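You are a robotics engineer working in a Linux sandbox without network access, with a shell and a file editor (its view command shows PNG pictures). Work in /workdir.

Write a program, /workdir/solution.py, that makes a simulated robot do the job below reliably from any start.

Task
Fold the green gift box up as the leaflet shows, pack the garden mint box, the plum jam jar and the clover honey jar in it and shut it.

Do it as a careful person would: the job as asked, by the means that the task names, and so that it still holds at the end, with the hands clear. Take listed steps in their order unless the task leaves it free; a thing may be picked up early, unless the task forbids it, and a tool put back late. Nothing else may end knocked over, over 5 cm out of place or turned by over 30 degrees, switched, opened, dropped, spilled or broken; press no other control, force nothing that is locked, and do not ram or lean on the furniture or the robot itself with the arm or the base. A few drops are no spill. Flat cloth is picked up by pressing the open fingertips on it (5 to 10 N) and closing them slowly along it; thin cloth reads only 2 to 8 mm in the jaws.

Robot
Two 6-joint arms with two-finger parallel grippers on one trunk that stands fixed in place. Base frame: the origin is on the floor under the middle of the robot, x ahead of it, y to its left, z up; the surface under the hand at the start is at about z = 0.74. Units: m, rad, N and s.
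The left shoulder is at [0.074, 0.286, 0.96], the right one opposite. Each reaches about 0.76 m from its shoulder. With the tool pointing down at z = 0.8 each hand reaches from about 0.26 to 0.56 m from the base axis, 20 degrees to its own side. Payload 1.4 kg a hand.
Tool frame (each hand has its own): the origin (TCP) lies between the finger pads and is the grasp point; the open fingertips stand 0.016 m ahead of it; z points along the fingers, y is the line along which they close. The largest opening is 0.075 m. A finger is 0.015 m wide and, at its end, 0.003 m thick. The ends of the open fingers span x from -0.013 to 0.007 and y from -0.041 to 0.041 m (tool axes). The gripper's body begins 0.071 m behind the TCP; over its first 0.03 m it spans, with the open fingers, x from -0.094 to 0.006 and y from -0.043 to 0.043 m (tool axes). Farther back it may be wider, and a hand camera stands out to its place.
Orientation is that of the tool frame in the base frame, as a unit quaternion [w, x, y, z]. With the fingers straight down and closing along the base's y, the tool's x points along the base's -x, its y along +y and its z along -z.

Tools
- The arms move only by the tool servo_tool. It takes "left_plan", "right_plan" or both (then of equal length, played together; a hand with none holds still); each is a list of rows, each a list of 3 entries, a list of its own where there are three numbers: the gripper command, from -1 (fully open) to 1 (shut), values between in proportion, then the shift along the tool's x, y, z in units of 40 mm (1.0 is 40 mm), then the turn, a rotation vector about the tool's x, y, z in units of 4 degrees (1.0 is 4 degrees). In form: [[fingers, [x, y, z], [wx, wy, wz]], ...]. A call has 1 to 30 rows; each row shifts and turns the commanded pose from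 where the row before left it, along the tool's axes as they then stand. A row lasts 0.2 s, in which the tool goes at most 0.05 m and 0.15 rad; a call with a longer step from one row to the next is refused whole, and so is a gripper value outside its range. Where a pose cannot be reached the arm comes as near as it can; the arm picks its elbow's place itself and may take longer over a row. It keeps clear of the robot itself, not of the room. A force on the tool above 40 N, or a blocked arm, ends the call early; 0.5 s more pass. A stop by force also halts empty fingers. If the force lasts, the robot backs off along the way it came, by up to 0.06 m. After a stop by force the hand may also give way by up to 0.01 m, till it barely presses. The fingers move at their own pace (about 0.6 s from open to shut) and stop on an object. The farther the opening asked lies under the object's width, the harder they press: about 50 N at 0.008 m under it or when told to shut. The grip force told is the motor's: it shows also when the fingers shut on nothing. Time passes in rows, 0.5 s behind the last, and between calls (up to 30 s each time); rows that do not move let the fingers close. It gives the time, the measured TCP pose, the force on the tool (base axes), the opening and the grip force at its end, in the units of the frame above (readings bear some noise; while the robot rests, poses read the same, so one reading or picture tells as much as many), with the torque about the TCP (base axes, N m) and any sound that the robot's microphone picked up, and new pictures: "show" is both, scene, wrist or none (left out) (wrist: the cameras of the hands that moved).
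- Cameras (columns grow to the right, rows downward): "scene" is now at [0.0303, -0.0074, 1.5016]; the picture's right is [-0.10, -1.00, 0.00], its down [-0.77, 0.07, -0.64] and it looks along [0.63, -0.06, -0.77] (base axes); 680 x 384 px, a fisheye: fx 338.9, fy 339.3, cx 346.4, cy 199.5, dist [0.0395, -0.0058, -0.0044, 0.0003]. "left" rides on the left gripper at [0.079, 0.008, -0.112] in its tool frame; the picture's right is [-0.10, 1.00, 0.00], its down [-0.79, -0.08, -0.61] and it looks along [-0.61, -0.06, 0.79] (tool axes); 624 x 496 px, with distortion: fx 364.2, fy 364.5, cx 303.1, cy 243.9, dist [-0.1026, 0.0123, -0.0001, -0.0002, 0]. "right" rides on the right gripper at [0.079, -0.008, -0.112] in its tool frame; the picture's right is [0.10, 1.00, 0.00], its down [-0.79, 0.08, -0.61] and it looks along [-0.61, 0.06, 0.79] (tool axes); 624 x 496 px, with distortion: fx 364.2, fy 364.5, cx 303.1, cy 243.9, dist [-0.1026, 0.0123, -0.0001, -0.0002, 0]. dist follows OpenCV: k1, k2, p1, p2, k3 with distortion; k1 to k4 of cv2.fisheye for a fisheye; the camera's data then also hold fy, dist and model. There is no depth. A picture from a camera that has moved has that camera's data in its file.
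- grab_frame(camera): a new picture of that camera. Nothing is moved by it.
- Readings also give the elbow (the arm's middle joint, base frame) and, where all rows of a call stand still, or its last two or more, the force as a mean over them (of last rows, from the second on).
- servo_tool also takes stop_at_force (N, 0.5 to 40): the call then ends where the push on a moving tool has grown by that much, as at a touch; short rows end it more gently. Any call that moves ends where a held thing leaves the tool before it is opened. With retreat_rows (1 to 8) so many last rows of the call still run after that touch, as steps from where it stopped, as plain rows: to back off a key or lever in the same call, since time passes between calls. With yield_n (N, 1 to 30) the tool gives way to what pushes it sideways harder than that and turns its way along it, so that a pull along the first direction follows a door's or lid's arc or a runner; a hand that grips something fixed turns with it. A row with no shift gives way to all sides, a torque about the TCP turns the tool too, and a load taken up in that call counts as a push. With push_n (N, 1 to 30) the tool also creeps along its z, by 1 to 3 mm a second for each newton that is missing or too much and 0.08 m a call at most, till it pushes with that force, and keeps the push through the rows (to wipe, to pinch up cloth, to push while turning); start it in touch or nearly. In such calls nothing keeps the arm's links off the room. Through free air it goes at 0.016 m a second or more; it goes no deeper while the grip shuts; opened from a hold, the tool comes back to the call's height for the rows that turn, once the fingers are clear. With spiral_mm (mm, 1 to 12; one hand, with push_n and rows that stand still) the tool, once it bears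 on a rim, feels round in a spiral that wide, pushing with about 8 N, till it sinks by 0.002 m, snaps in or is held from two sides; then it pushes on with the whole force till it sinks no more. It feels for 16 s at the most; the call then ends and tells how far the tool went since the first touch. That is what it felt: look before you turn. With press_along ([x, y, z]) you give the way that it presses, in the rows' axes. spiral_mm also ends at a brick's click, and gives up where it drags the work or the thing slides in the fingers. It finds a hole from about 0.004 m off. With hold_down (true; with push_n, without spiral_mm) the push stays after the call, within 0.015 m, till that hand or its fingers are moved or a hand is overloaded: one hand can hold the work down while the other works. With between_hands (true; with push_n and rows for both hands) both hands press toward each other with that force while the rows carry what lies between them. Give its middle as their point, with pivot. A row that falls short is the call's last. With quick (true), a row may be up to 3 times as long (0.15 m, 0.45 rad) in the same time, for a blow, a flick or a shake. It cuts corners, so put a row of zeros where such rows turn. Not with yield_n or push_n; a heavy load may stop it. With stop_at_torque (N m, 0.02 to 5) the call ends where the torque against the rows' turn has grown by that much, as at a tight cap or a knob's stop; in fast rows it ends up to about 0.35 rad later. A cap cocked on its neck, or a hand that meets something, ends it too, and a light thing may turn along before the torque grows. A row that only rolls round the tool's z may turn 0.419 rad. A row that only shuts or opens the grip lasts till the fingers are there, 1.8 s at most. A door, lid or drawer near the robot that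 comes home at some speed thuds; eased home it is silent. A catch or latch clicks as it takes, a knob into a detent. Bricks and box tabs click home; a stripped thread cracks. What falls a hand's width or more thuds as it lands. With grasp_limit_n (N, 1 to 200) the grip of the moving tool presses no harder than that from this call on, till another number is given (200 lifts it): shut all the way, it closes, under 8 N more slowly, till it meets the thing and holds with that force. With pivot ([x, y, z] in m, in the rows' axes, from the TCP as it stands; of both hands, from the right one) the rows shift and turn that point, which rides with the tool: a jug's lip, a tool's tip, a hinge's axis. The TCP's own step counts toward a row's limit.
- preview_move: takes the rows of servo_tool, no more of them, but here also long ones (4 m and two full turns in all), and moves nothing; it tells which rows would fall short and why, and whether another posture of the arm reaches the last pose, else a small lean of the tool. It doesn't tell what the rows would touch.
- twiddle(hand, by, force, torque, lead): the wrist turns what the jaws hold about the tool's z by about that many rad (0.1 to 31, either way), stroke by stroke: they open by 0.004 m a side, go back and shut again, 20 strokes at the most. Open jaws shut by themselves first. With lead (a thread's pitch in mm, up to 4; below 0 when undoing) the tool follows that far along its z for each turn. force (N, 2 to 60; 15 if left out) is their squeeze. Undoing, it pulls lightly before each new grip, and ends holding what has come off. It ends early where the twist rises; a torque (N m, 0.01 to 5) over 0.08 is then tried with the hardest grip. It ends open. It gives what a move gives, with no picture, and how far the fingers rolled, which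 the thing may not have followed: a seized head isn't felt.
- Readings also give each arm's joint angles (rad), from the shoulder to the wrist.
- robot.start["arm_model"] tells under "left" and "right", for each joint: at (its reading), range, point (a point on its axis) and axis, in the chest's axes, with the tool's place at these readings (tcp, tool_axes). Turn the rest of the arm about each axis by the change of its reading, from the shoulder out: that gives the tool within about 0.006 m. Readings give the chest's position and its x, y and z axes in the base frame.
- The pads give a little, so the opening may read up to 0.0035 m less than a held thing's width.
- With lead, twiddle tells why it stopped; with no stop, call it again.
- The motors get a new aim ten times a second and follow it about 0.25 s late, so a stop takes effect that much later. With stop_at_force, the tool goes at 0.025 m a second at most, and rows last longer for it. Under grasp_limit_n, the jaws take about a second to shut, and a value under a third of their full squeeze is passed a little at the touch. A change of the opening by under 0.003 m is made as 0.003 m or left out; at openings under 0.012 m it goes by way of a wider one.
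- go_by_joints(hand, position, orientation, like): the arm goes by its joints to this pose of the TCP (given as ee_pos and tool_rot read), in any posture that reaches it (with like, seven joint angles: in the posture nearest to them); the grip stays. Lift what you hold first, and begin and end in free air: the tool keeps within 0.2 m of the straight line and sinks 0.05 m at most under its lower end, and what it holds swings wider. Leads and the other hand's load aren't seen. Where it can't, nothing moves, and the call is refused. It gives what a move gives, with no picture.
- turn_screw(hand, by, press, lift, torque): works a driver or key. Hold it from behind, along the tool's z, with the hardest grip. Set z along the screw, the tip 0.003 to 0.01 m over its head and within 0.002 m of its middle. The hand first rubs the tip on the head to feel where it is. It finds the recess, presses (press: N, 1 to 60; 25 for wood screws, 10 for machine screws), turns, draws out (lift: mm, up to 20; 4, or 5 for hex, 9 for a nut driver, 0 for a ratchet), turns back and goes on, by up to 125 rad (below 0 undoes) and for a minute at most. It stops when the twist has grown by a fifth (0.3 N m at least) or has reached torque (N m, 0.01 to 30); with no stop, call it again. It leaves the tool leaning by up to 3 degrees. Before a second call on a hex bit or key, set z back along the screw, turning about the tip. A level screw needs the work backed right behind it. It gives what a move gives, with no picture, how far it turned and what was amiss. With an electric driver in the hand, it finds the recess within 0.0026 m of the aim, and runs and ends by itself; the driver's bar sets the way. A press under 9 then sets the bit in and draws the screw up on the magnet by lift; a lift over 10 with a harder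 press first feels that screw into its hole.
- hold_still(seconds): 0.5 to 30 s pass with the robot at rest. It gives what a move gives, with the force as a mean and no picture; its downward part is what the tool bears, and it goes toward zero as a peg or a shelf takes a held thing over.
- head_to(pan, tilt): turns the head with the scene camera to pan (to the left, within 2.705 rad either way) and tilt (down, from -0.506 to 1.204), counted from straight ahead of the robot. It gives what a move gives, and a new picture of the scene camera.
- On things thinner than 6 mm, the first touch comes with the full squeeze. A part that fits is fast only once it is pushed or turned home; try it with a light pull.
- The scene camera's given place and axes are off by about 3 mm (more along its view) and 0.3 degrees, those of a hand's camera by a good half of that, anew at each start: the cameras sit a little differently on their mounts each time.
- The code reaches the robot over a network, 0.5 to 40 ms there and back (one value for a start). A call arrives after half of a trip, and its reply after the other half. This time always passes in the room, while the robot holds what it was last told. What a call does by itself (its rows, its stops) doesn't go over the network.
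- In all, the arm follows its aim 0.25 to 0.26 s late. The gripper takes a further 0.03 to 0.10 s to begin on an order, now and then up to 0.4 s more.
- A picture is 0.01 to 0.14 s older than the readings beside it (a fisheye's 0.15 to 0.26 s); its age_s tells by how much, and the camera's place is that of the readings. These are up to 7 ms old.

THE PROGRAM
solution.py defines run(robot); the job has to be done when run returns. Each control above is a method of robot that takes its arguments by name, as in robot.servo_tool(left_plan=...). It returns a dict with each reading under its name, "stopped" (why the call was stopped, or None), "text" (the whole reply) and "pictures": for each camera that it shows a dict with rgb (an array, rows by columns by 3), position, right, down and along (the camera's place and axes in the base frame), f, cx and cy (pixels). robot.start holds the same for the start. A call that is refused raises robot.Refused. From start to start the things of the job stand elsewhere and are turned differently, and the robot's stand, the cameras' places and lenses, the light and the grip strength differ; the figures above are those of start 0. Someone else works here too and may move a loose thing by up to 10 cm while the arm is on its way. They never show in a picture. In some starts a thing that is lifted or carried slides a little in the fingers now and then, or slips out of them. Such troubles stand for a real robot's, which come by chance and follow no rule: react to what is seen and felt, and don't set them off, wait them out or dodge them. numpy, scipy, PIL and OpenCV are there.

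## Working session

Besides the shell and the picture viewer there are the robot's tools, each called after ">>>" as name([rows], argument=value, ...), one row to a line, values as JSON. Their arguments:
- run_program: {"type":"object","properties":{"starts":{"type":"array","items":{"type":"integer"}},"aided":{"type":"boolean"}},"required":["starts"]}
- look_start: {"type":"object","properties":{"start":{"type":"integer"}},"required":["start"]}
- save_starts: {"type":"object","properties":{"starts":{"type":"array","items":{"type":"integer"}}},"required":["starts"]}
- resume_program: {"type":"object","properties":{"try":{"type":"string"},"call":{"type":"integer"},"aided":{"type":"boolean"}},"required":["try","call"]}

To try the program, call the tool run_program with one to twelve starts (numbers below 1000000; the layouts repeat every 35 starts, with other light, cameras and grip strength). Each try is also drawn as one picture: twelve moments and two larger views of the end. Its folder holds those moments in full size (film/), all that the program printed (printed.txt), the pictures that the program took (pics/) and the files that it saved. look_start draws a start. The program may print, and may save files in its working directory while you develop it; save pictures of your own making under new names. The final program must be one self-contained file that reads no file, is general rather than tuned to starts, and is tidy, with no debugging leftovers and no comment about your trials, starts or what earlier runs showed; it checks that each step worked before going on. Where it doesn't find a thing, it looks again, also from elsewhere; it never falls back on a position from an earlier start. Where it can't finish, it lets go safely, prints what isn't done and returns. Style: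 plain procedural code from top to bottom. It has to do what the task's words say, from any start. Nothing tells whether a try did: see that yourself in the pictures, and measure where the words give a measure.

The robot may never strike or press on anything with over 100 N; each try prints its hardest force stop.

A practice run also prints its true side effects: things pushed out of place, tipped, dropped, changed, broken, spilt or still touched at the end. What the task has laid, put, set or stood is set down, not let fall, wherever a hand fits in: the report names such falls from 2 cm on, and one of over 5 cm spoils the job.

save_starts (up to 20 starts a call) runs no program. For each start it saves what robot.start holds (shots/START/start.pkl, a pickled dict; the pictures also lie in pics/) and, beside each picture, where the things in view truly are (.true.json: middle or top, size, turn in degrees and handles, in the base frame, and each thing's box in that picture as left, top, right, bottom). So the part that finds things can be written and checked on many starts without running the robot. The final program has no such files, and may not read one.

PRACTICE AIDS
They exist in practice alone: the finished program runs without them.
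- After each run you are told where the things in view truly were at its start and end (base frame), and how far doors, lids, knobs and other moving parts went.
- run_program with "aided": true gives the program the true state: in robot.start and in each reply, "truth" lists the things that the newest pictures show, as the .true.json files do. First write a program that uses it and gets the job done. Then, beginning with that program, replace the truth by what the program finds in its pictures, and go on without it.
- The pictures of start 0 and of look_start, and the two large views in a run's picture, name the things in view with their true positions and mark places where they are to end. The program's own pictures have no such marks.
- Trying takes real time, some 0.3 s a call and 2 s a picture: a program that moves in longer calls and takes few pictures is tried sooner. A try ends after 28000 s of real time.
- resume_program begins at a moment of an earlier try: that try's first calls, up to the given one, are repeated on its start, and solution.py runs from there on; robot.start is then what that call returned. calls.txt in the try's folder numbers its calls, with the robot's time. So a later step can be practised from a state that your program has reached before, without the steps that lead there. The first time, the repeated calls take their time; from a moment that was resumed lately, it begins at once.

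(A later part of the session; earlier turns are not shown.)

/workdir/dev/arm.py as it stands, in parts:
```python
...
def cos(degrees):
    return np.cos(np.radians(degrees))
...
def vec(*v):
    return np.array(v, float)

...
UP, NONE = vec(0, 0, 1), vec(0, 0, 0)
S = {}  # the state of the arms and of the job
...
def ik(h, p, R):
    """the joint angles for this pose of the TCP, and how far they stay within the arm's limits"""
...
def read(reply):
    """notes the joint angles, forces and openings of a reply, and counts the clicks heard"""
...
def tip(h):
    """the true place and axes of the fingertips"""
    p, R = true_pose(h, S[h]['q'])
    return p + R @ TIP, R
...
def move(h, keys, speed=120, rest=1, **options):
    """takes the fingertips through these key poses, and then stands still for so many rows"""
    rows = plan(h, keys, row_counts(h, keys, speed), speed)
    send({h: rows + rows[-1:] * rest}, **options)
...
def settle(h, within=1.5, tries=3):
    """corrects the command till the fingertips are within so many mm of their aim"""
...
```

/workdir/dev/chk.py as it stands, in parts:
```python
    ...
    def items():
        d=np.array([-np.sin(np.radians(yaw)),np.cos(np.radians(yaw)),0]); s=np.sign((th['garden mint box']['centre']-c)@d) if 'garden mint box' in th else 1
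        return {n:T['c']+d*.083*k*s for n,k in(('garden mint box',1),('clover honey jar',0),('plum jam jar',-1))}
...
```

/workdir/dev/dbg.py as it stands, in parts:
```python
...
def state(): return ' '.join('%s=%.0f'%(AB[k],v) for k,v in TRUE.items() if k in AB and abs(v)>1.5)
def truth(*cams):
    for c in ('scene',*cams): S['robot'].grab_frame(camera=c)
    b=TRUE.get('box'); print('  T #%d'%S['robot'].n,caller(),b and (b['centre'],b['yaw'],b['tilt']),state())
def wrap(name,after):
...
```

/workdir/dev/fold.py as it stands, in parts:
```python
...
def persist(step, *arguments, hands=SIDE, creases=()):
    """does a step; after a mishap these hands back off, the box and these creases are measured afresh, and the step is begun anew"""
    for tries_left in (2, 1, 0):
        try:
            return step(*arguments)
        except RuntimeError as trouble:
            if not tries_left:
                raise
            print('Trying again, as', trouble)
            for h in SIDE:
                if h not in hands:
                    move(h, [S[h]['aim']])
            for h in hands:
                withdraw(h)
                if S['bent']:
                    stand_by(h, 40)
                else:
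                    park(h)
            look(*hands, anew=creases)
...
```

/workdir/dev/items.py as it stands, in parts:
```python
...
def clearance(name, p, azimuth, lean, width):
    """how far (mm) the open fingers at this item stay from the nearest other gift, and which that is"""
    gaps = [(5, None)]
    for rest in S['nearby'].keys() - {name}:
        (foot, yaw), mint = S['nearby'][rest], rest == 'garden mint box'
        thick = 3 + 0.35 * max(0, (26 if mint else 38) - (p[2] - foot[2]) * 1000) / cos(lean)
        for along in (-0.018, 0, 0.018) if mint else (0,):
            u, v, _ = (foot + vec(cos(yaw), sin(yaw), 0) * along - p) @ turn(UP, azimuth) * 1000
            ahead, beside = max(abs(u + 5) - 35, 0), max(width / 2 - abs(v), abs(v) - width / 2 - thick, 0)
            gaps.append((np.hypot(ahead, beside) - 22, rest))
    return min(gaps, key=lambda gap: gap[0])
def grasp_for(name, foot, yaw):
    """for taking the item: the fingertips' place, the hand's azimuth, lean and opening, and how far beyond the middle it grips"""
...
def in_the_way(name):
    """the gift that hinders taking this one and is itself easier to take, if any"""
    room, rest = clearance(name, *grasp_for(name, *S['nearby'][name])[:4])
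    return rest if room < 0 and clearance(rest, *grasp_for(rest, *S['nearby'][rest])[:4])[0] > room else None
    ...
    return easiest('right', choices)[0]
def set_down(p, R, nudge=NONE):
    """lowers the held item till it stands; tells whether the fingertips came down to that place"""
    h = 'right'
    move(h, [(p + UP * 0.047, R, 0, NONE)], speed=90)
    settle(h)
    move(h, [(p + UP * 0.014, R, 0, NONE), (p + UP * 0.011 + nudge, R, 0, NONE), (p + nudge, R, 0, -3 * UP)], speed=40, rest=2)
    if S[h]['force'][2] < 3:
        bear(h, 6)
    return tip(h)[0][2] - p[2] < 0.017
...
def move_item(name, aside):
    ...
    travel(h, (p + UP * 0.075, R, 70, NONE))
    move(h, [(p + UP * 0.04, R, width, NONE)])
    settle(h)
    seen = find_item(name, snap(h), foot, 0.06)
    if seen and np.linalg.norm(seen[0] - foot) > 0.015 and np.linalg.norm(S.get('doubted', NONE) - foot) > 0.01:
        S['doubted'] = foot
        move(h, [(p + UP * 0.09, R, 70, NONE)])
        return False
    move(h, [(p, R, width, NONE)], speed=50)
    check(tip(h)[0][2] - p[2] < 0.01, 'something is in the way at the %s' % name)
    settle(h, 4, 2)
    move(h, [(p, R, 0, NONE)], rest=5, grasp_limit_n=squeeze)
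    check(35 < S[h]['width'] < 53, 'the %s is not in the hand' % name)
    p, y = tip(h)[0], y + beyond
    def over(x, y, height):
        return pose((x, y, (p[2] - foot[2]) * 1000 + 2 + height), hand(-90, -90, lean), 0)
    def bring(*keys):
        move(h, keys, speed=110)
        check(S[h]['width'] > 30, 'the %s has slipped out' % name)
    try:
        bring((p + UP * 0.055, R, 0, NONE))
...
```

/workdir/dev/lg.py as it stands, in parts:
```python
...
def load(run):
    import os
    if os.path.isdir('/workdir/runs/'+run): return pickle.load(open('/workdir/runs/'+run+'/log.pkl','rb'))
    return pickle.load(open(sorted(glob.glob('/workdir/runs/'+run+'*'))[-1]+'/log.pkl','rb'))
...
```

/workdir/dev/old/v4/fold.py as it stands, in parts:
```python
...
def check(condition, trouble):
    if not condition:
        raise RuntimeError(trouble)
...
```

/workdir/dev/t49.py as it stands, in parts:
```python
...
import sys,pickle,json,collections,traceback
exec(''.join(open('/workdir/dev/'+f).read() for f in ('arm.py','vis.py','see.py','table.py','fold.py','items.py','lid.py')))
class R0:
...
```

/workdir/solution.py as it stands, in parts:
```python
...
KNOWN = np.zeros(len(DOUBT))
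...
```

```bash
cd /workdir/dev && cat > t51.py <<'E'
import json,cv2,numpy as np
np.set_printoptions(suppress=True,precision=1)
d='/workdir/runs/116_start239/pics/'
E=np.array([0.079,-0.008,-0.112]); A=np.c_[[0.10,1.00,0.00],[-0.79,0.08,-0.61],[-0.61,0.06,0.79]]; u,_,v=np.linalg.svd(A); A=u@v
for n,(x,y,w) in {814:(306,305,47),823:(235,286,47),829:(253,313,70),858:(228,287,49),864:(233,264,73),893:(233,288,49),899:(224,266,73)}.items():
    c=json.load(open(d+'%d_right.json'%n)); px=np.array([[[623-x*1.3,495-y*1.3]]])
    K=np.array([[c['f'],0,c['cx']],[0,c['fy'],c['cy']],[0,0,1]]); q=np.r_[cv2.undistortPoints(px,K,np.array(c['dist'])).ravel(),1]
    Rc=np.c_[c['right'],c['down'],c['along']]; ray=Rc@q; o=np.array(c['position']); dist=0.042*c['f']/w/1.3
    P=o+ray*dist; Rt=Rc@A.T; tcp=o-Rt@E
    print(n,'lid',P*1000,'in tool',(P-tcp)@Rt*1000,'tip above lid',round((tcp+0.016*Rt[:,2]-P)[2]*1000,1))
E
python3 t51.py; cd ../runs; grep -l "STOP" */out.txt | tail -30 | while read f; do echo $f $(grep "STOP" $f | grep -v "left the tool" | cut -c1-130 | head -2); done | tail -22
```

```text
814 lid [ 497.9 -310.8  760.7] in tool [  1.7 -55.4 148.5] tip above lid 119.3
823 lid [ 494.9 -298.4  761.1] in tool [ -6.2  10.4 137.4] tip above lid 118.3
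829 lid [ 499.4 -296.9  769.9] in tool [34.  -7.9 65.8] tip above lid 60.0
858 lid [ 493.3 -294.2  768. ] in tool [ -1.4  15.7 127.8] tip above lid 110.4
864 lid [ 499.  -290.8  775.1] in tool [14.   6.  40.7] tip above lid 28.8
893 lid [ 493.1 -294.5  767. ] in tool [ -1.2  11.3 128.3] tip above lid 110.5
899 lid [ 502.5 -294.9  773.9] in tool [15.5 11.1 41.4] tip above lid 30.7
084_start22/out.txt
086_start1/out.txt ! #797 take_to_box:6 STOP stopped in row 5 (right hand): the force on the tool passed its limit at 53 N (the readings are from aft
086_start22/out.txt ! #770 take_to_box:6 STOP stopped in row 3 (right hand): the force on the tool passed its limit at 55 N (the readings are from aft ! #809 take_to_box:6 STOP stopped in row 3 (right hand): the force on the tool passed its limit at 56 N (the readings are from aft
086_start28/out.txt
088_start17/out.txt ! #376 raise_front:15 STOP stopped in row 5 (left hand): the force on the tool passed its limit at 40 N (the readings are from aft
088_start26/out.txt
088_start7/out.txt
091_start39/out.txt
091_start41/out.txt
091_start46/out.txt ! #537 grip_wing:9 STOP stopped in row 7 (left hand): the force on the tool passed its limit at 40 N (the readings are from after ! #569 grip_wing:9 STOP stopped in row 6 (left hand): the force on the tool passed its limit at 40 N (the readings are from after
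091_start60/out.txt
091_start67/out.txt
092_start46/out.txt
092_start62/out.txt
092_start64/out.txt
092_start68/out.txt ! #234 pinch:27 STOP stopped in row 22 (left hand): the force on the tool passed its limit at 40 N (the readings are from after th
094_start37/out.txt
094_start43/out.txt
096_start51/out.txt
100_start58/out.txt ! #275 pinch:29 STOP stopped in row 2 (left hand): the force on the tool passed its limit at 40 N (the readings are from after the
100_start59/out.txt
100_start66/out.txt
```

```bash
cd /workdir/runs && cat > ../dev/t52.py <<'E'
import re,sys,numpy as np
for r in sys.argv[1:]:
    seg=[{'l':[], 'r':[]}]; names=[]
    for l in open(r+'/out.txt'):
        if 'STOP' in l and 'left the tool' not in l: seg.append({'l':[], 'r':[]}); names.append(l[2:30])
        m=re.search(r'settled ([lr]) \[.*?\] err \[(.*?)\] F \[(.*?)\]',l)
        if m: seg[-1][m[1]].append(np.linalg.norm([float(x) for x in m[2].split()]))
    print(r,names)
    for s in seg: print('   ',{h:(len(v),np.percentile(v,[25,50,75]).round(1).tolist()) for h,v in s.items() if v})
E
python3 ../dev/t52.py 088_start17 091_start46 092_start68 100_start58 086_start22; python3 - <<'E'
import pickle
L=pickle.load(open('/workdir/runs/100_start58/log.pkl','rb'))
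for n,name,kw,d in L:
    if d.get('stopped') and 'force' in d['stopped']: print(d['text'][:1500]); break
E
```

```text
088_start17 ['#376 raise_front:15 STOP sto']
    {'l': (14, [1.5, 3.3, 6.6]), 'r': (11, [1.4, 3.6, 5.7])}
    {'l': (21, [2.8, 3.5, 6.5]), 'r': (46, [1.4, 2.1, 2.8])}
091_start46 ['#537 grip_wing:9 STOP stoppe', '#569 grip_wing:9 STOP stoppe', '#601 grip_wing:9 STOP stoppe']
    {'l': (23, [1.4, 3.0, 4.4]), 'r': (22, [1.4, 2.2, 4.8])}
    {'l': (1, [1.4, 1.4, 1.4]), 'r': (1, [2.2, 2.2, 2.2])}
    {'l': (1, [1.0, 1.0, 1.0]), 'r': (1, [7.5, 7.5, 7.5])}
    {}
092_start68 ['#234 pinch:27 STOP stopped i']
    {'l': (9, [1.4, 5.0, 7.8]), 'r': (4, [5.4, 6.6, 8.4])}
    {'l': (28, [1.7, 3.1, 6.2]), 'r': (48, [1.3, 1.7, 3.0])}
100_start58 ['#275 pinch:29 STOP stopped i']
    {'l': (11, [12.0, 13.6, 14.5]), 'r': (13, [3.0, 3.3, 3.7])}
    {'l': (31, [1.4, 2.0, 2.4]), 'r': (47, [1.4, 3.0, 4.3])}
086_start22 ['#770 take_to_box:6 STOP stop', '#809 take_to_box:6 STOP stop']
    {'l': (29, [1.0, 1.4, 3.0]), 'r': (24, [1.3, 2.2, 5.4])}
    {'r': (1, [16.2, 16.2, 16.2])}
    {}
time_s: 317.7
left_ee_pos: [0.3659, -0.0322, 0.779]
left_tool_rot: [-0.027, 0.038, 0.955, -0.294]
left_wrist_force: [1.2, -0.2, 1.0]
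left_torque: [-0.01, 0.04, -0.02]
left_width: 0.0567
left_gripper_force: 0.1
left_joint angles: [0.592, 0.826, 0.0, 1.637, 0.384, 1.042, 0.593]
left_elbow: [0.238, 0.1799, 1.139]
right_ee_pos: [0.3342, -0.4741, 0.9728]
right_tool_rot: [0.127, 0.192, 0.972, -0.035]
right_wrist_force: [-0.9, -0.5, 0.3]
right_torque: [0.02, 0.07, 0.02]
right_width: 0.0747
right_gripper_force: 0.1
right_joint angles: [-0.555, 0.122, 0.0, 1.712, 1.045, 1.548, -0.162]
right_elbow: [0.1039, -0.327, 1.2221]
left joints allow a turn about the tool's z of: [2.793, -1.396]
chest position: [-0.0, 0.0001, 0.96]
chest axes: [[1.0, 0.0, 0.0], [0.0, 1.0, 0.0], [0.0, 0.0, 1.0]]
head pan, tilt: [0.099, 1.0]
stops so far: 1, the hardest at 40 N
stopped in row 2 (left hand): the force on the tool passed its limit at 40 N (the readings are from after the stop); the commanded pose is now the measured one
```

```bash
cd /workdir/runs && cat > ../dev/t53.py <<'E'
import re,sys,numpy as np
for r in sys.argv[1:]:
    s={'l':'','r':''}
    for l in open(r+'/out.txt'):
        if l.startswith('!') and ('STOP' in l or 'out of reach' in l):
            c='T' if 'left the tool' in l else 'O' if 'out of reach' in l else 'F'
            hh='l' if 'left hand' in l else 'r'
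            for h in s: s[h]+=c if h==hh else c.lower()
        m=re.search(r'settled ([lr]) \[.*?\] err \[(.*?)\] F \[(.*?)\]',l)
        if m:
            e=np.linalg.norm([float(x) for x in m[2].split()]); s[m[1]]+='.' if e<4.5 else '+' if e<9 else '#'
    print(r[:3],r[9:],s['l'],'|',s['r'])
E
python3 ../dev/t53.py 094_* 096_* 100_* 101_* 110_*; head -12 100_start58/out.txt | cut -c1-170; grep -n "^!" 100_start58/out.txt | cut -c1-200
```

```text
094 37 #.++++++.....#...t........+.............. | .++....++..T.....+.........+............+..++.++.........+.##.
094 38 ##++.....+...........+...+......+... | .#+#...++.+....+.+.................#.........+++++
094 43 #####+#+..........+.....................t | .+#..++.....+...+.+.............#...+....#.............T+.
094 45 ..++.....+.......................... | .++++....++.............+........+..#.+.+...#..++.+.
094 48 ###.........+.......................... | .#####+...........+.+.................++....++++++.
094 49 #+########.................+........ | .............++.+....+......+.....+.+
096 35 ++.+.......+............+....+.+...+... | ++........+...................+..+....#.......+..+++#
096 36 #+#+++..+.#.+..........+.............. | .+...............+................................+++
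096 51 #++.+...+..T..o...+...........+....... | .###.t..O.++........+...+..............#.+.+...+.....+.
096 53 #+#.#.+++......+.o.+..................... | ..................O.+++.......+#...+.....+..+..#.+.+...+.+...
096 54 +++.................................... | ++++.....++++..............+.....+...#.+.....#...++#
096 55 ++######....................++..+....... | .++.+........+#+.......................#.........+.+++.
100 56 #.#+#+....++..+++...................+..+ | ..++.......+..............+..........#.+.........++#
100 58 ##########.F...T.................+.......... | .............ft....+.+......+...........+.#...#.+.#.......++#.
100 59 ..++...........tt....................... | .######.T.T.++.+........#..................+.....+++##
100 63 ..++.....+.........................# | ...++...............................+.....+...+#+.
100 65 +##+#+++.................+..........+.... | ..++.++++......#........................+.+.......++++
100 66 #+#+#+++...T.........+....+........t.....+ | .##....++t......+....#...........T.........#.+.......+++.
101 42 ..+++++......................+....+.. | .++++........++.+...+.................+.+.+...+.....+.
101 50 ########..........+....................... | .+++...........+.+....................+.................+.
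101 57 +##+.................+........+ | .++##......+....................
101 61 O#O####+##..............+......+......+... | .o#o#++++.+....+.#......+..................+.........+++++.
101 98 +++..................+...+.......... | ..+.......++......+..................#.+........++++..
110 110 ....+.......... | .................
L #8 calibrate:4 445 165 -110 err 2 3 -0 219/2  | 
L #27 calibrate:13 445 165 -110 err 2 3 -0 219/2  | 
cal l [ 4.  0. -1.] [-0.4 -1.4  1.4 -0.8 -1.3  2. ] scene [-0.3  0.1 -0.5] [-0.05 -0.01 -0.06]
L #28 calibrate:4 444 165 -110 err 1 3 -0 220/2  | 
L #48 calibrate:13 444 165 -110 err 1 3 -0 220/2  | 
cal r [ 4.  2. -1.] [0.2 0.1 0.4 0.3 0.6 3.4] scene [-0.3  0.5 -1. ] [-0.06  0.02 -0.03]
table [0.268 0.76 ]
tray scene (array([ 0.458, -0.2  ,  0.751]), np.float64(71.0)) [[0.459, -0.201, 0.745], 71.0]
tray right (array([ 0.527, -0.222,  0.751]), np.float64(71.0)) [[0.459, -0.201, 0.745], 71.0]
tray right None [[0.459, -0.201, 0.745], 71.0]
   m #57 slide_tray:19  r [402.2 211.7  22. ] err [ 1. -1. -1.] F [1. 0. 2.] w 34.1 0.1
   m #60 slide_tray:20 settled r [401.6 212.2  22.5] err [ 0. -0. -0.] F [-1.  4. -1.] w 34.1 0.0
144:! #275 pinch:29 STOP stopped in row 2 (left hand): the force on the tool passed its limit at 40 N (the readings are from after the 
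191:! #334 pinch:29 STOP stopped in row 2 (left hand): the held thing left the tool; the commanded pose is now the measured one
423:! #653 clamp:1 heard: click, click
489:! #765 clamp:1 heard: click, click
```

```bash
cd /workdir/runs && for r in 100_start58 101_start50 094_start49; do echo $r; grep "settled l" $r/out.txt | head -14 | cut -c6-100; done; grep "settled r" 100_start59/out.txt | head -9| cut -c6-100; grep -n "def calibrate" -A22 ../dev/see.py; grep -n "def park" -A8 ../dev/*.py | head -14;  grep -n "def lay_out" -A26 ../dev/table.py
```

```text
100_start58
#116 drag_blank:33 settled l [ -77.1 -100.5    3.6] err [-5. 13. -0.] F [-3.  1.  7.] w 0.0 34.
#118 drag_blank:33 settled l [ -58.  -140.     2.9] err [ 14. -27.  -1.] F [-0.  1.  3.] w 0.0 
#137 drag_blank:33 settled l [-113.   -33.5    1.2] err [-7. 19. -2.] F [-5.  5. 16.] w 0.0 39.
#138 drag_blank:33 settled l [-108.6  -38.1    2. ] err [-3. 14. -1.] F [-5.  4. 15.] w 0.0 39.
#156 drag_blank:33 settled l [-116.   -30.1    0.8] err [-5. 11. -2.] F [-4.  6. 16.] w 0.0 40.
#157 drag_blank:33 settled l [-115.3  -27.7    1.8] err [-4. 13. -1.] F [-6.  4. 13.] w 0.0 39.
#175 drag_blank:33 settled l [-115.3  -26.6    1.8] err [-4. 14. -1.] F [-4.  3. 13.] w 0.0 40.
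#176 drag_blank:33 settled l [-114.2  -28.3    2. ] err [-3. 12. -1.] F [-4.  5. 16.] w 0.0 40.
#194 drag_blank:33 settled l [-116.6  -27.3    2.2] err [-4. 11. -1.] F [-5.  2. 14.] w 0.0 39.
#195 drag_blank:33 settled l [-116.9  -28.2    1.8] err [-4. 11. -1.] F [-3.  3. 14.] w 0.0 40.
#268 pinch:20 settled l [199.9   0.2  11.1] err [ 1.  0. -1.] F [-1. -3.  0.] w 71.9 0.0
#293 pinch:20 settled l [-198.7    0.1   11.1] err [ 1.  0. -1.] F [-0. -0. -2.] w 72.8 0.0
#310 pinch:20 settled l [-112.1  191.5   16.3] err [3. 1. 1.] F [-0.  1. -2.] w 65.7 0.2
#327 pinch:20 settled l [123.8  87.3  14.3] err [1. 1. 1.] F [-0. -1. -1.] w 65.7 0.1
101_start50
#91 drag_blank:33 settled l [-11.   31.4   3.3] err [ -4. -20.   0.] F [-7. -1. 12.] w 0.0 41.6
#92 drag_blank:33 settled l [-7.7 35.3  3.8] err [ -1. -16.   1.] F [-7. -3. 10.] w 0.0 42.0
#113 drag_blank:33 settled l [-105.4    3.     3.5] err [ -7. -19.   1.] F [-5. -2.  9.] w 0.0 
#114 drag_blank:33 settled l [-100.1    8.2    3.7] err [ -2. -14.   1.] F [-5. -3.  9.] w 0.0 
#133 drag_blank:33 settled l [-113.9   -0.2    3.6] err [ -5. -15.   1.] F [-6. -4.  9.] w 0.0 
#134 drag_blank:33 settled l [-112.7    0.8    3.3] err [ -4. -14.   0.] F [-5. -3. 10.] w 0.0 
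#153 drag_blank:33 settled l [-114.6   -0.5    3.8] err [ -5. -14.   1.] F [-5. -3.  8.] w 0.0 
#154 drag_blank:33 settled l [-114.2   -0.     3.7] err [ -4. -14.   1.] F [-5. -4.  7.] w 0.0 
#227 pinch:20 settled l [199.2  -0.3  12.1] err [-0. -0.  0.] F [-1. -0. -3.] w 72.0 0.1
#246 pinch:20 settled l [-196.6   -0.8   11.8] err [ 3. -1. -0.] F [-0. -2.  0.] w 72.8 0.0
#263 pinch:20 settled l [-114.1  190.3   15.7] err [1. 0. 1.] F [-0. -3.  1.] w 65.0 0.1
#279 pinch:20 settled l [122.8  85.3  14.1] err [-0. -1.  1.] F [ 1.  0. -2.] w 65.5 0.1
#291 pinch:20 settled l [123.7  85.6  13.5] err [ 1. -0.  0.] F [ 1.  1. -0.] w 66.3 0.1
#306 fold_back_ear:11 settled l [138.7  94.5  53.8] err [ 2. -3.  2.] F [-4. -2.  1.] w 40.1 0.
094_start49
#65 drag_blank:33 settled l [-80.8 -85.7   4.5] err [-11.  22.   1.] F [-5.  1. 13.] w 0.0 42.2
#67 drag_blank:33 settled l [ -71.4 -101.3    4.3] err [-2.  7.  0.] F [-4.  6.  9.] w 0.0 41.9
#85 drag_blank:33 settled l [-116.1  -29.3    3. ] err [-9. 21. -0.] F [-6.  5. 16.] w 0.0 37.1
#86 drag_blank:33 settled l [-110.7  -37.8    3.4] err [-3. 12.  0.] F [-6.  5. 14.] w 0.0 37.7
#104 drag_blank:33 settled l [-116.8  -27.7    4.2] err [-5. 14.  1.] F [-6.  4. 13.] w 0.0 37.
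#105 drag_blank:33 settled l [-116.4  -29.     4. ] err [-5. 13.  1.] F [-6.  6. 14.] w 0.0 37.
#122 drag_blank:33 settled l [-116.6  -25.4    4.3] err [-5. 16.  1.] F [-5.  2. 12.] w 0.0 41.
#123 drag_blank:33 settled l [-114.8  -32.3    3.1] err [-3. 10.  0.] F [-5.  6. 14.] w 0.0 41.
#141 drag_blank:33 settled l [-117.2  -24.1    4.3] err [-4. 15.  1.] F [-5.  2. 12.] w 0.0 38.
#142 drag_blank:33 settled l [-116.9  -27.6    3.4] err [-4. 11.  0.] F [-6.  7. 15.] w 0.0 38.
#212 pinch:20 settled l [200.1   0.8  11.6] err [ 1.  1. -1.] F [-1. -0.  0.] w 72.1 0.2
#229 pinch:20 settled l [-199.3    0.1   11.6] err [-0.  0. -0.] F [ 1. -2.  1.] w 72.1 0.1
#246 pinch:20 settled l [-112.7  189.9   15. ] err [ 2. -0. -0.] F [ 0. -3. -0.] w 65.3 0.0
#263 pinch:20 settled l [122.3  86.9  12.1] err [-1.  1. -1.] F [-2. -5.  0.] w 65.6 0.0
#58 slide_tray:20 settled r [230.2 161.6  24. ] err [ 0. -0.  1.] F [-1.  0. -2.] w 34.2 0.0
#82 drag_blank:33 settled r [123.6  21.2   3. ] err [ 29. -32.  -2.] F [ 6. -7. 20.] w 0.0 41.2
#82 drag_blank:33 settled r [123.6  21.2   3. ] err [ 29. -32.  -2.] F [ 6. -7. 20.] w 0.0 41.2
#104 drag_blank:33 settled r [111.2  35.6   3.8] err [ 16. -17.  -2.] F [ 4. -8. 17.] w 0.0 41.
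#105 drag_blank:33 settled r [110.4  37.7   3.5] err [ 15. -15.  -2.] F [ 3. -6. 20.] w 0.0 41.
#122 drag_blank:33 settled r [119.   24.6   4.1] err [ 10. -14.  -1.] F [ 0. -7. 17.] w 0.0 41.
#123 drag_blank:33 settled r [118.6  27.1   4. ] err [ 10. -12.  -1.] F [ 2. -9. 19.] w 0.0 41.
#332 pinch:20 settled r [ 60.  -89.2  15.8] err [-0.  0. -1.] F [-2.  0. -1.] w 75.0 0.1
#355 pinch:20 settled r [ 59.6 -88.5  16. ] err [-0.  1. -0.] F [-0.  0. -2.] w 75.0 0.0
../dev/table.py:3:def park(h):
../dev/table.py-4-    """takes the hand out of the head's view of the work"""
../dev/table.py-5-    travel(h, (vec(0.34, 0.47 * SIDE[h], 0.96), hand(180 + 25 * SIDE[h], 180 + 30 * SIDE[h], 15), 75, NONE))
../dev/table.py-6-def find_blank():
../dev/table.py-7-    """finds the flat blank from the head, also turned to either side"""
../dev/table.py-8-    for pan in (0.1, 0.6, -0.5):
../dev/table.py-9-        read(S['robot'].head_to(pan=pan, tilt=1.0))
../dev/table.py-10-        wait(0.5)
../dev/table.py-11-        views = [snap('scene')]
232:def lay_out():
233-    """finds the blank, calibrates on it, and brings it to where both hands can fold it"""
234-    for h in SIDE:
235-        park(h)
236-        S[h]['parked'] = S[h]['q']
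237-    find_blank()
238-    for h in SIDE:
239-        calibrate(h, 7)
240-    S['edge'], far, S['side'] = survey_table()
241-    S['x'] = max(np.clip(far - 0.3, 0.355, 0.375), S['edge'] + 0.075)
242-    goal = workplace(-71) - [0, 0.02, 0]
243-    persist(clear_the_way, [*np.linspace(KNOWN[:3], goal, 6), workplace(-60), workplace(-46)], hands=['right'])
244-    persist(drag_blank, goal)
245-    read(S['robot'].head_to(pan=0.1, tilt=1.0))
246-    for h in SIDE:
247-        calibrate(h, 10)
```

```bash
cd /workdir/dev && cat > t54.py <<'E'
import json,sys,numpy as np
exec(open('arm.py').read())
np.set_printoptions(suppress=True,precision=1)
E=np.array([0.079,-0.008,-0.112]); A=np.c_[[0.10,1.00,0.00],[-0.79,0.08,-0.61],[-0.61,0.06,0.79]]; u,_,v=np.linalg.svd(A); A=u@v
for n in sys.argv[2:]:
    c=json.load(open('/workdir/runs/%s/pics/%s_right.json'%(sys.argv[1],n)))
    Rt=np.c_[c['right'],c['down'],c['along']]@A.T; tcp=np.array(c['position'])-Rt@E
    print(n,tcp*1000,np.degrees(ik('right',tcp,Rt)[0]))
E
python3 t54.py 116_start239 385 465 428 480 814 849 884 823 858 893 829 864 899; echo; python3 t54.py 116_start220 376 416 449;
```

```text
385 [326.7  64.6 822.3] [ 48.6  31.5 105.1  15.5 -23.4 -37.8]
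465 [377.7  66.4 822. ] [ 44.3  39.   91.6  23.9 -23.7 -40.8]
428 [342.3 145.1 853.9] [ 53.2  38.9  87.4  18.5 -22.4 -33.5]
480 [419.2 145.6 885.8] [ 49.1  43.8  72.3  25.8 -16.6 -41.1]
814 [ 526.3 -231.5  894.9] [10.9 50.  51.6 74.9 20.6 65.4]
849 [ 524.3 -232.9  892.5] [10.9 49.5 53.1 74.1 20.9 65.6]
884 [ 521.5 -233.7  894. ] [10.8 48.2 55.  73.3 20.8 65.6]
823 [ 486.7 -266.5  895.1] [ 3.6 42.1 65.2 75.  12.2 75.6]
858 [ 481.3 -270.4  894. ] [ 3.1 40.6 68.  73.6 12.2 75. ]
893 [ 485.4 -269.7  893.2] [ 3.2 41.7 66.4 74.1 12.1 75.1]
829 [ 506.6 -285.   843.1] [ 9.4 41.8 80.  54.5 34.3 79.8]
864 [ 494.1 -282.3  817.4] [ 9.2 44.5 80.9 54.8 32.3 80.5]
899 [ 493.2 -287.1  817.8] [ 9.4 44.5 81.3 54.7 34.3 80.4]

376 [254.7  74.1 821.6] [ 58.8  23.2 120.3   2.  -16.1 -26.9]
416 [285.9  71.3 821.9] [ 54.5  26.2 114.9   6.6 -19.  -32.5]
449 [287.4  78.  829.3] [ 55.1  25.5 114.7   5.7 -18.3 -32.6]
```

```bash
cd /workdir/dev && python3 - <<'E'
def sub(f,a,b):
    s=open(f).read(); assert s.count(a)==1,(f,a,s.count(a)); open(f,'w').write(s.replace(a,b))
sub('items.py',"""        thick = 3 + 0.35 * max(0, (26 if mint else 38) - (p[2] - foot[2]) * 1000) / cos(lean)
""","""        depth = max(0, (26 if mint else 38) - (p[2] - foot[2]) * 1000)
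        thick, near, far = vec(3, 15, 21) + depth * vec(0.35 / cos(lean), *np.tan(np.radians([max(lean, 0), 47 - lean])))
""")
sub('items.py',"max(abs(u + 5) - 35, 0)","max(u - near, -u - far, 0)")
sub('items.py','''def set_down(p, R, nudge=NONE):''','''def reach_down(p, R, width):
    """lowers the open fingers around an item; tells whether they came down to that place"""
    h = 'right'
    move(h, [(p + UP * 0.03, R, width, NONE)], speed=50)
    settle(h, 2.5)
    move(h, [(p, R, width, NONE)], speed=50)
    return tip(h)[0][2] - p[2] < 0.01
def set_down(p, R, nudge=NONE):''')
sub('items.py',"""    move(h, [(p, R, width, NONE)], speed=50)
    check(tip(h)[0][2] - p[2] < 0.01, 'something is in the way at the %s' % name)
    settle(h, 4, 2)
    move(h, [(p, R, 0, NONE)], rest=5, grasp_limit_n=squeeze)
""","""    off_middle = np.clip((seen[0] - foot) @ R[:, 1], -0.01, 0.01) if seen else 0
    print('GRASP', name, azimuth, lean, width, off_middle) #DEV
    places = [p + R[:, 1] * (off_middle + shift) for shift in (0, -0.006, 0.006)]
    check(any(reach_down(place, R, width) for place in places), 'something is in the way at the %s' % name)
    settle(h, 4, 2)
    move(h, [(S[h]['aim'][0], R, 0, NONE)], rest=5, grasp_limit_n=squeeze)
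""")
sub('fold.py',"for tries_left in (2, 1, 0):","for tries_left in (3, 2, 1, 0):")
sub('dbg.py',"def truth(*cams):\n","def truth(*cams):\n    return\n")
E
cat > t55.py <<'E'
import sys
for old in (1,0):
    exec(''.join(open(('old/v16/' if old else '')+f+'.py').read() for f in 'arm vis see table fold items'.split()))
    KNOWN[:3]=0.387,0.113,np.radians(-82)
    for lay in ([(0.552,-0.253,-74),(0.502,-0.282,0),(0.392,-0.298,0)],[(0.552,-0.253,-74),(0.472,-0.275,0),(0.392,-0.298,0)],[(0.528,-0.181,72),(0.607,-0.207,0),(0.686,-0.233,0)],[(0.589,-0.325,176),(0.594,-0.243,0),(0.6,-0.16,0)],[(0.422,-0.241,-49),(0.359,-0.295,0),(0.297,-0.35,0)],[(0.388,-0.236,134),(0.448,-0.178,0),(0.508,-0.121,0)],[(0.388,-0.236,134),(0.473,-0.155,0),(0.508,-0.121,0)]):
        S['nearby']={n:(vec(x,y,0.744),a) for n,(x,y,a) in zip(['garden mint box','clover honey jar','plum jam jar'],lay)}
        print(old,[(n[:2],int(g[1]),g[2],g[3],round(float(clearance(n,*g[:4])[0])),str(in_the_way(n))[:2]) for n in S['nearby'] for g in [grasp_for(n,*S['nearby'][n])]])
E
python3 t55.py; ./mk pack
```

```text
1 [('ga', 106, 36, 70, -15, 'cl'), ('cl', -252, 32, 52, 3, 'No'), ('pl', -179, 50, 70, 5, 'No')]
1 [('ga', 106, 36, 70, 5, 'No'), ('cl', -176, 32, 70, 5, 'No'), ('pl', -179, 50, 70, 5, 'No')]
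1 [('ga', 252, 36, 70, 5, 'No'), ('cl', -170, 32, 70, 5, 'No'), ('pl', -173, 50, 70, 5, 'No')]
1 [('ga', 176, 36, 70, 5, 'No'), ('cl', -173, 32, 70, 5, 'No'), ('pl', -165, 50, 70, 5, 'No')]
1 [('ga', 131, 36, 70, 5, 'No'), ('cl', -209, 32, 70, 5, 'No'), ('pl', 108, 50, 70, 5, 'No')]
1 [('ga', 134, 36, 70, 5, 'No'), ('cl', -162, 32, 70, 5, 'No'), ('pl', -158, 50, 70, 5, 'No')]
1 [('ga', 134, 36, 70, 5, 'No'), ('cl', -130, 32, 70, 5, 'No'), ('pl', -158, 50, 70, 5, 'No')]
0 [('ga', 106, 36, 70, -15, 'cl'), ('cl', -162, 32, 70, 5, 'No'), ('pl', -179, 50, 70, 5, 'No')]
0 [('ga', 106, 36, 70, 5, 'No'), ('cl', -176, 32, 70, 5, 'No'), ('pl', -179, 50, 70, 5, 'No')]
0 [('ga', 252, 36, 70, 5, 'No'), ('cl', -170, 32, 70, 5, 'No'), ('pl', -173, 50, 70, 5, 'No')]
0 [('ga', 176, 36, 70, 5, 'No'), ('cl', -173, 32, 70, 5, 'No'), ('pl', -165, 50, 70, 5, 'No')]
0 [('ga', 131, 36, 70, 5, 'No'), ('cl', -209, 32, 70, 5, 'No'), ('pl', 108, 50, 70, 5, 'No')]
0 [('ga', 134, 36, 70, 5, 'No'), ('cl', -162, 32, 70, 5, 'No'), ('pl', -158, 50, 70, 5, 'No')]
0 [('ga', 134, 36, 70, 5, 'No'), ('cl', -145, 32, 70, 5, 'No'), ('pl', -143, 50, 70, 5, 'No')]
```

>>> run_program(starts=[239,220], aided=true)

```text
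start 239: the program ran to its end; ended at 1062 s after 867 calls; force stops 1, the hardest at 40 N; side effects: none; picture: runs/117_start239/film.png
truly, at the start (base frame, m): green gift box middle [0.492, 0.094, 0.741], turned -66.0 degrees; garden mint box middle [0.549, -0.234, 0.758], turned -75.0 degrees; green gift box inside top [0.496, 0.096, 0.743], turned -66.0 degrees; plum jam jar middle [0.388, -0.277, 0.764], turned -75.0 degrees; clover honey jar middle [0.469, -0.255, 0.764], turned -75.0 degrees; preserves tray middle [0.47, -0.255, 0.745], turned -75.0 degrees; green gift box front wall middle [0.409, 0.058, 0.741], turned to 0.0 degrees (shut 90.0, open 0.0); green gift box left front ear middle [0.362, 0.17, 0.741], turned to -0.0 degrees (shut 90.0, open 0.0); green gift box right front ear middle [0.459, -0.052, 0.741], turned to -0.0 degrees (shut 90.0, open 0.0); green gift box left outer wall middle [0.44, 0.213, 0.741], turned to -0.0 degrees (shut 90.0, open 0.0); green gift box right inner wall middle [0.572, -0.088, 0.741], turned to 0.0 degrees (shut 90.0, open 0.0); green gift box left wall top middle [0.426, 0.245, 0.741], turned to 0.0 degrees (shut 90.0, open 0.0); green gift box right wall top middle [0.558, -0.057, 0.741], turned to 0.0 degrees (shut 90.0, open 0.0); green gift box left inner wall middle [0.413, 0.277, 0.741], turned to 0.0 degrees (shut 90.0, open 0.0); green gift box right outer wall middle [0.544, -0.025, 0.741], turned to -0.0 degrees (shut 90.0, open 0.0); green gift box back wall middle [0.575, 0.131, 0.741], turned to -0.0 degrees (shut 90.0, open 0.0)
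truly, at the end (base frame, m): green gift box middle [0.396, 0.118, 0.741], turned -82.0 degrees; garden mint box middle [0.403, 0.078, 0.756], turned 8.0 degrees; green gift box inside top [0.4, 0.119, 0.743], turned -82.0 degrees; plum jam jar middle [0.43, 0.137, 0.762], turned -67.0 degrees; clover honey jar middle [0.38, 0.159, 0.762], turned -72.0 degrees; green gift box left lid wing middle [0.442, 0.237, 0.863], turned to -3.4 degrees (shut 90.0, open 0.0); green gift box left wall top middle [0.382, 0.213, 0.805], turned to 89.7 degrees (shut 90.0, open 0.0); green gift box left back ear middle [0.415, 0.217, 0.772], turned to 89.5 degrees (shut 90.0, open 0.0); green gift box left inner wall middle [0.383, 0.209, 0.774], turned to 89.7 degrees (shut 90.0, open 0.0); green gift box left front ear middle [0.35, 0.208, 0.772], turned to 89.5 degrees (shut 90.0, open 0.0); green gift box lid middle [0.456, 0.127, 0.862], turned to -0.6 degrees (shut 90.0, open 0.0); green gift box tuck flap middle [0.459, 0.128, 0.947], turned to -1.2 degrees (shut 90.0, open 0.0); green gift box back wall middle [0.455, 0.127, 0.773], turned to 89.4 degrees (shut 90.0, open 0.0); green gift box front wall middle [0.337, 0.11, 0.773], turned to 89.4 degrees (shut 90.0, open 0.0); green gift box right wall top middle [0.41, 0.024, 0.805], turned to 89.3 degrees (shut 90.0, open 0.0); green gift box right inner wall middle [0.409, 0.028, 0.774], turned to 90.0 degrees (shut 90.0, open 0.0)
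truly, parts that move: green gift box front wall turns from 90 (shut) to 0 (open) degrees: 0 at the start, -0.1 to 158.4 on the way, 89.4 at the end; green gift box left front ear turns from 90 (shut) to 0 (open) degrees: -0 at the start, -69.6 to 154.9 on the way, 89.5 at the end; green gift box right front ear turns from 90 (shut) to 0 (open) degrees: -0 at the start, -69.6 to 157.7 on the way, 89.5 at the end; green gift box left outer wall turns from 90 (shut) to 0 (open) degrees: -0 at the start, -0 to 90.5 on the way, 89.6 at the end; green gift box right inner wall turns from 90 (shut) to 0 (open) degrees: 0 at the start, 0 to 139.8 on the way, 90 at the end; green gift box left wall top turns from 90 (shut) to 0 (open) degrees: 0 at the start, -0.9 to 90.5 on the way, 89.7 at the end; green gift box right wall top turns from 90 (shut) to 0 (open) degrees: 0 at the start, -0.7 to 91.2 on the way, 89.3 at the end; green gift box left inner wall turns from 90 (shut) to 0 (open) degrees: 0 at the start, 0 to 139.2 on the way, 89.7 at the end

start 220: the program ran to its end; ended at 997 s after 880 calls; force stops 0; side effects: none; picture: runs/117_start220/film.png
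truly, at the start (base frame, m): green gift box middle [0.368, 0.242, 0.741], turned -123.0 degrees; garden mint box middle [0.388, -0.236, 0.758], turned 134.0 degrees; green gift box inside top [0.372, 0.239, 0.743], turned -123.0 degrees; plum jam jar middle [0.508, -0.121, 0.764], turned 134.0 degrees; clover honey jar middle [0.448, -0.178, 0.764], turned 134.0 degrees; green gift box back wall middle [0.445, 0.193, 0.741], turned to -0.0 degrees (shut 90.0, open 0.0); green gift box right back ear middle [0.378, 0.091, 0.741], turned to 0.0 degrees (shut 90.0, open 0.0); green gift box right outer wall middle [0.298, 0.132, 0.741], turned to -0.0 degrees (shut 90.0, open 0.0); green gift box front wall middle [0.292, 0.29, 0.741], turned to 0.0 degrees (shut 90.0, open 0.0); green gift box right wall top middle [0.28, 0.103, 0.741], turned to 0.0 degrees (shut 90.0, open 0.0); green gift box lid middle [0.52, 0.145, 0.741], turned to -0.0 degrees (shut 90.0, open 0.0); green gift box right front ear middle [0.228, 0.188, 0.741], turned to -0.0 degrees (shut 90.0, open 0.0); green gift box left back ear middle [0.509, 0.296, 0.741], turned to 0.0 degrees (shut 90.0, open 0.0); green gift box right lid wing middle [0.461, 0.052, 0.741], turned to 0.0 degrees (shut 90.0, open 0.0); green gift box left outer wall middle [0.438, 0.351, 0.741], turned to -0.0 degrees (shut 90.0, open 0.0); green gift box right inner wall middle [0.261, 0.074, 0.741], turned to 0.0 degrees (shut 90.0, open 0.0)
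truly, at the end (base frame, m): green gift box middle [0.396, 0.121, 0.741], turned -83.0 degrees; garden mint box middle [0.408, 0.08, 0.756], turned -174.0 degrees; green gift box inside top [0.4, 0.121, 0.743], turned -83.0 degrees; plum jam jar middle [0.431, 0.137, 0.762], turned 125.0 degrees; clover honey jar middle [0.381, 0.16, 0.762], turned 126.0 degrees; green gift box left lid wing middle [0.444, 0.238, 0.863], turned to -1.7 degrees (shut 90.0, open 0.0); green gift box left wall top middle [0.384, 0.215, 0.805], turned to 89.6 degrees (shut 90.0, open 0.0); green gift box left back ear middle [0.417, 0.219, 0.772], turned to 89.5 degrees (shut 90.0, open 0.0); green gift box left inner wall middle [0.385, 0.211, 0.774], turned to 89.8 degrees (shut 90.0, open 0.0); green gift box left front ear middle [0.351, 0.211, 0.772], turned to 89.5 degrees (shut 90.0, open 0.0); green gift box lid middle [0.457, 0.129, 0.862], turned to -1.0 degrees (shut 90.0, open 0.0); green gift box tuck flap middle [0.461, 0.129, 0.947], turned to -1.3 degrees (shut 90.0, open 0.0); green gift box back wall middle [0.455, 0.128, 0.773], turned to 89.3 degrees (shut 90.0, open 0.0); green gift box front wall middle [0.338, 0.113, 0.773], turned to 89.3 degrees (shut 90.0, open 0.0); green gift box right wall top middle [0.409, 0.026, 0.805], turned to 88.1 degrees (shut 90.0, open 0.0); green gift box right lid wing middle [0.472, 0.019, 0.863], turned to -1.3 degrees (shut 90.0, open 0.0)
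truly, parts that move: green gift box back wall turns from 90 (shut) to 0 (open) degrees: -0 at the start, -0.1 to 91.1 on the way, 89.3 at the end; green gift box right back ear turns from 90 (shut) to 0 (open) degrees: 0 at the start, 0 to 149.1 on the way, 89.6 at the end; green gift box right outer wall turns from 90 (shut) to 0 (open) degrees: -0 at the start, -0 to 90.4 on the way, 89.6 at the end; green gift box front wall turns from 90 (shut) to 0 (open) degrees: 0 at the start, 0 to 158.1 on the way, 89.3 at the end; green gift box right wall top turns from 90 (shut) to 0 (open) degrees: 0 at the start, -0.7 to 89.4 on the way, 88.1 at the end; green gift box lid turns from 90 (shut) to 0 (open) degrees: -0 at the start, -4.5 to 12.5 on the way, -1 at the end; green gift box right front ear turns from 90 (shut) to 0 (open) degrees: -0 at the start, -68.7 to 157.3 on the way, 89.5 at the end; green gift box left back ear turns from 90 (shut) to 0 (open) degrees: 0 at the start, 0 to 148.7 on the way, 89.5 at the end
```

```bash
cd /workdir/runs; python3 ../dev/t53.py 117_*; for r in 117_*; do grep -E "^!|GRASP|Trying" $r/out.txt | cut -c1-150; done; grep -B9 -A1 "STOP.*force" 117_start239/out.txt | cut -c1-130; grep -E "^item|reach_down|move_item" 117_start239/out.txt | cut -c1-130 | head -44
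```

```text
117 220 ##+....+........+....+......... | ...++......+....+..................
117 239 ++++..++.+...F...#+#+...#++#++.o+++.t | .+++++++#f......+........O......T.........
! #620 clamp:1 heard: click, click
! #734 clamp:1 heard: click, click
GRASP garden mint box 132 36 70 0.0015603038700733255
GRASP plum jam jar -162.2946496820685 50 70 0.0009526330862909619
GRASP clover honey jar -167.71999856303302 32 70 -0.0007644305266424666
! #283 pinch:30 STOP stopped in row 22 (left hand): the force on the tool passed its limit at 40 N (the readings are from after the
Trying again, as a move was cut short
Trying again, as the box is not seen as expected
! #597 clamp:1 right hand out of reach, approached as far as the arm can: row 1 (row 1: the arm can't take that pose from this posture; short by 0.0 m
! #615 clamp:1 heard: click, click
! #710 clamp:1 heard: click, click
GRASP garden mint box 464 36 70 0
! #759 set_down:3 STOP stopped in row 4 (right hand): the held thing left the tool; the commanded pose is now the measured one
GRASP plum jam jar -178.80473241887395 50 70 -0.0012709603510962814
GRASP clover honey jar -176.14936117608926 32 70 0.0008634310137518311
   m #272 pinch:33  l [126.5  85.8  86.2] err [ 4. -0.  4.] F [-0. -0. -1.] w 66.7 0.1
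L #274 pinch:17 411 148 -88 err 5 2 0 59/1,90/0 rbe 24(23) | ri=25 li=26 lw=25 rbe=23
   m #275 pinch:22  l [122.5  81.5  12.6] err [-1. -5. -2.] F [ 1. -1.  2.] w 66.7 0.0
   m #278 pinch:23 settled l [119.3  84.5  14.2] err [-4. -1.  0.] F [ 3.  4. -0.] w 66.7 0.2
   m #279 pinch:24  l [119.6  80.1   2.8] err [-4. -6. -0.] F [-2. -2. 10.] w 66.7 0.0
   m #280 pinch:25  l [120.4  78.8   1.9] err [-3. -7. -1.] F [-5. -4. 14.] w 66.7 0.1
   m #281 pinch:25  l [120.7  77.2   0.5] err [-2. -9. -3.] F [-3. -1. 21.] w 66.7 0.1
   m #281 pinch:25 bear 22 l [120.7  77.2   0.5] err [-2. -9. -3.] F [-3. -1. 21.] w 66.7 0.1
   m #282 pinch:27  l [114.   79.1   1.6] err [-2. -7. -2.] F [ 1.  1. 20.] w 47.1 4.2
! #283 pinch:30 STOP stopped in row 22 (left hand): the force on the tool passed its limit at 40 N (the readings are from after th
Trying again, as a move was cut short
item #739 garde s 1.01 ('err', array([ 6., -1.]), -1) true [0.55, -0.253, 0.758] 0
item #739 plum  s 0.00 None true [0.39, -0.296, 0.764] 0
item #739 clove s 0.57 ('err', array([4., 1.]), '') true [0.47, -0.274, 0.764] 0
item #741 garde r 1.00 ('err', array([ 8., -6.]), -1) true [0.55, -0.253, 0.758] 0
   m #744 move_item:7  r [399.  101.6  54.4] err [-1. -3. -3.] F [ 1. -0.  1.] w 69.8 0.1
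   m #746 move_item:8 settled r [399.5 104.8  55.8] err [-1.  0. -1.] F [ 1. -4. -1.] w 69.8 0.1
item #747 garde r 0.14 None true [0.55, -0.253, 0.758] 0
   m #748 reach_down:3  r [398.5 104.9  48.9] err [-2.  1.  2.] F [-0.  0.  0.] w 69.8 0.0
   m #751 reach_down:4 settled r [402.4 104.8  47.2] err [2. 0. 0.] F [-1.  4. -1.] w 69.8 0.0
   m #752 reach_down:5  r [397.7 104.9  18.6] err [-2.  1.  2.] F [-0.  1.  1.] w 69.8 0.1
   m #752 move_item:18 settled r [397.7 104.9  18.6] err [-2.  1.  2.] F [-0.  1.  1.] w 69.8 0.1
   m #753 move_item:19  r [396.6 105.5  16.8] err [-3.  1. -0.] F [-0.  1.  3.] w 44.0 12.2
L #757 move_item:31 397 118 -82 err 8 4 0 220/4  | F=89 lfe=90 rfe=90 lo=90 ri=90 lt=90 rt=89 li=90 ro=90 B=89 lbe=90 lw=-3 rbe=90
   m #771 move_item:48  r [170.6 -20.3 103.3] err [ 1. -0. -1.] F [-1.  2.  0.] w 9.9 0.1
item #775 garde s 1.15 ('err', array([7., 2.]), -2) true [43. -7. 16.] 0
item #782 plum  s 0.77 ('err', array([4., 2.]), '') true [0.39, -0.296, 0.764] 0
item #782 clove s 0.48 ('err', array([4., 1.]), '') true [0.47, -0.274, 0.764] 0
item #784 plum  r 0.94 ('err', array([7., 4.]), '') true [0.39, -0.296, 0.764] 0
   m #789 move_item:7  r [407.7 -61.2  65.2] err [-1. -2. -3.] F [ 0. -1.  2.] w 70.1 0.0
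   m #795 move_item:8 settled r [411.1 -59.5  67.4] err [ 2. -0. -1.] F [-0. -1. -2.] w 70.1 0.0
item #796 plum  r 0.83 ('err', array([19.,  2.]), '') true [0.39, -0.296, 0.764] 0
   m #798 reach_down:3  r [410.5 -60.   56.3] err [ 0. -1. -2.] F [-1. -0.  1.] w 70.1 0.0
   m #798 reach_down:4 settled r [410.5 -60.   56.3] err [ 0. -1. -2.] F [-1. -0.  1.] w 70.1 0.0
   m #800 reach_down:5  r [410.6 -61.1  25.9] err [ 0. -2. -2.] F [1. 1. 1.] w 70.1 0.1
   m #800 move_item:18 settled r [410.6 -61.1  25.9] err [ 0. -2. -2.] F [1. 1. 1.] w 70.1 0.1
   m #802 move_item:19  r [410.3 -60.4  25.7] err [ 0. -1. -2.] F [1. 1. 1.] w 41.8 30.3
L #807 move_item:31 400 120 -81 err 8 4 -0 186/0  | F=89 lfe=90 rfe=90 lo=90 ri=90 lt=90 rt=89 li=90 ro=90 B=89 lbe=90 lw=-3 rbe=9
   m #817 move_item:48  r [171.5 -19.1 112.6] err [ 1.  1. -1.] F [-2.  3.  0.] w 51.2 0.1
item #821 plum  s 0.87 ('err', array([5., 2.]), '') true [-11.  28.  22.] 0
item #828 clove s 0.52 ('err', array([4., 2.]), '') true [0.47, -0.274, 0.764] 0
item #830 clove r 0.78 ('err', array([8., 2.]), '') true [0.47, -0.274, 0.764] 0
   m #833 move_item:7  r [398.7  15.4  64.7] err [-2. -4. -1.] F [ 1. -1.  1.] w 70.1 0.1
   m #835 move_item:8 settled r [401.   18.6  65.6] err [-0. -1. -0.] F [ 0. -3.  1.] w 70.1 0.1
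item #836 clove r 0.86 ('err', array([8., 3.]), '') true [0.47, -0.274, 0.764] 0
   m #837 reach_down:3  r [400.8  19.7  57.3] err [1. 0. 1.] F [-0. -0.  1.] w 70.1 0.1
   m #837 reach_down:4 settled r [400.8  19.7  57.3] err [1. 0. 1.] F [-0. -0.  1.] w 70.1 0.1
   m #838 reach_down:5  r [398.8  18.9  25.2] err [-1. -0. -1.] F [0. 0. 2.] w 70.1 0.1
   m #838 move_item:18 settled r [398.8  18.9  25.2] err [-1. -0. -1.] F [0. 0. 2.] w 70.1 0.1
   m #839 move_item:19  r [397.9  19.1  25.1] err [-2. -0. -1.] F [ 0. -1.  2.] w 41.8 30.3
L #843 move_item:31 403 123 -82 err 7 5 0 166/4  | F=89 lfe=90 rfe=90 lo=90 ri=90 lt=90 rt=89 li=90 ro=90 B=89 lbe=90 lw=-3 rbe=90
   m #861 move_item:48  r [171.2 -19.6 115.1] err [1. 0. 2.] F [-0.  2. -0.] w 50.8 0.0
item #865 clove s 0.83 ('err', array([4., 1.]), '') true [-40. -18.  22.] 0
```

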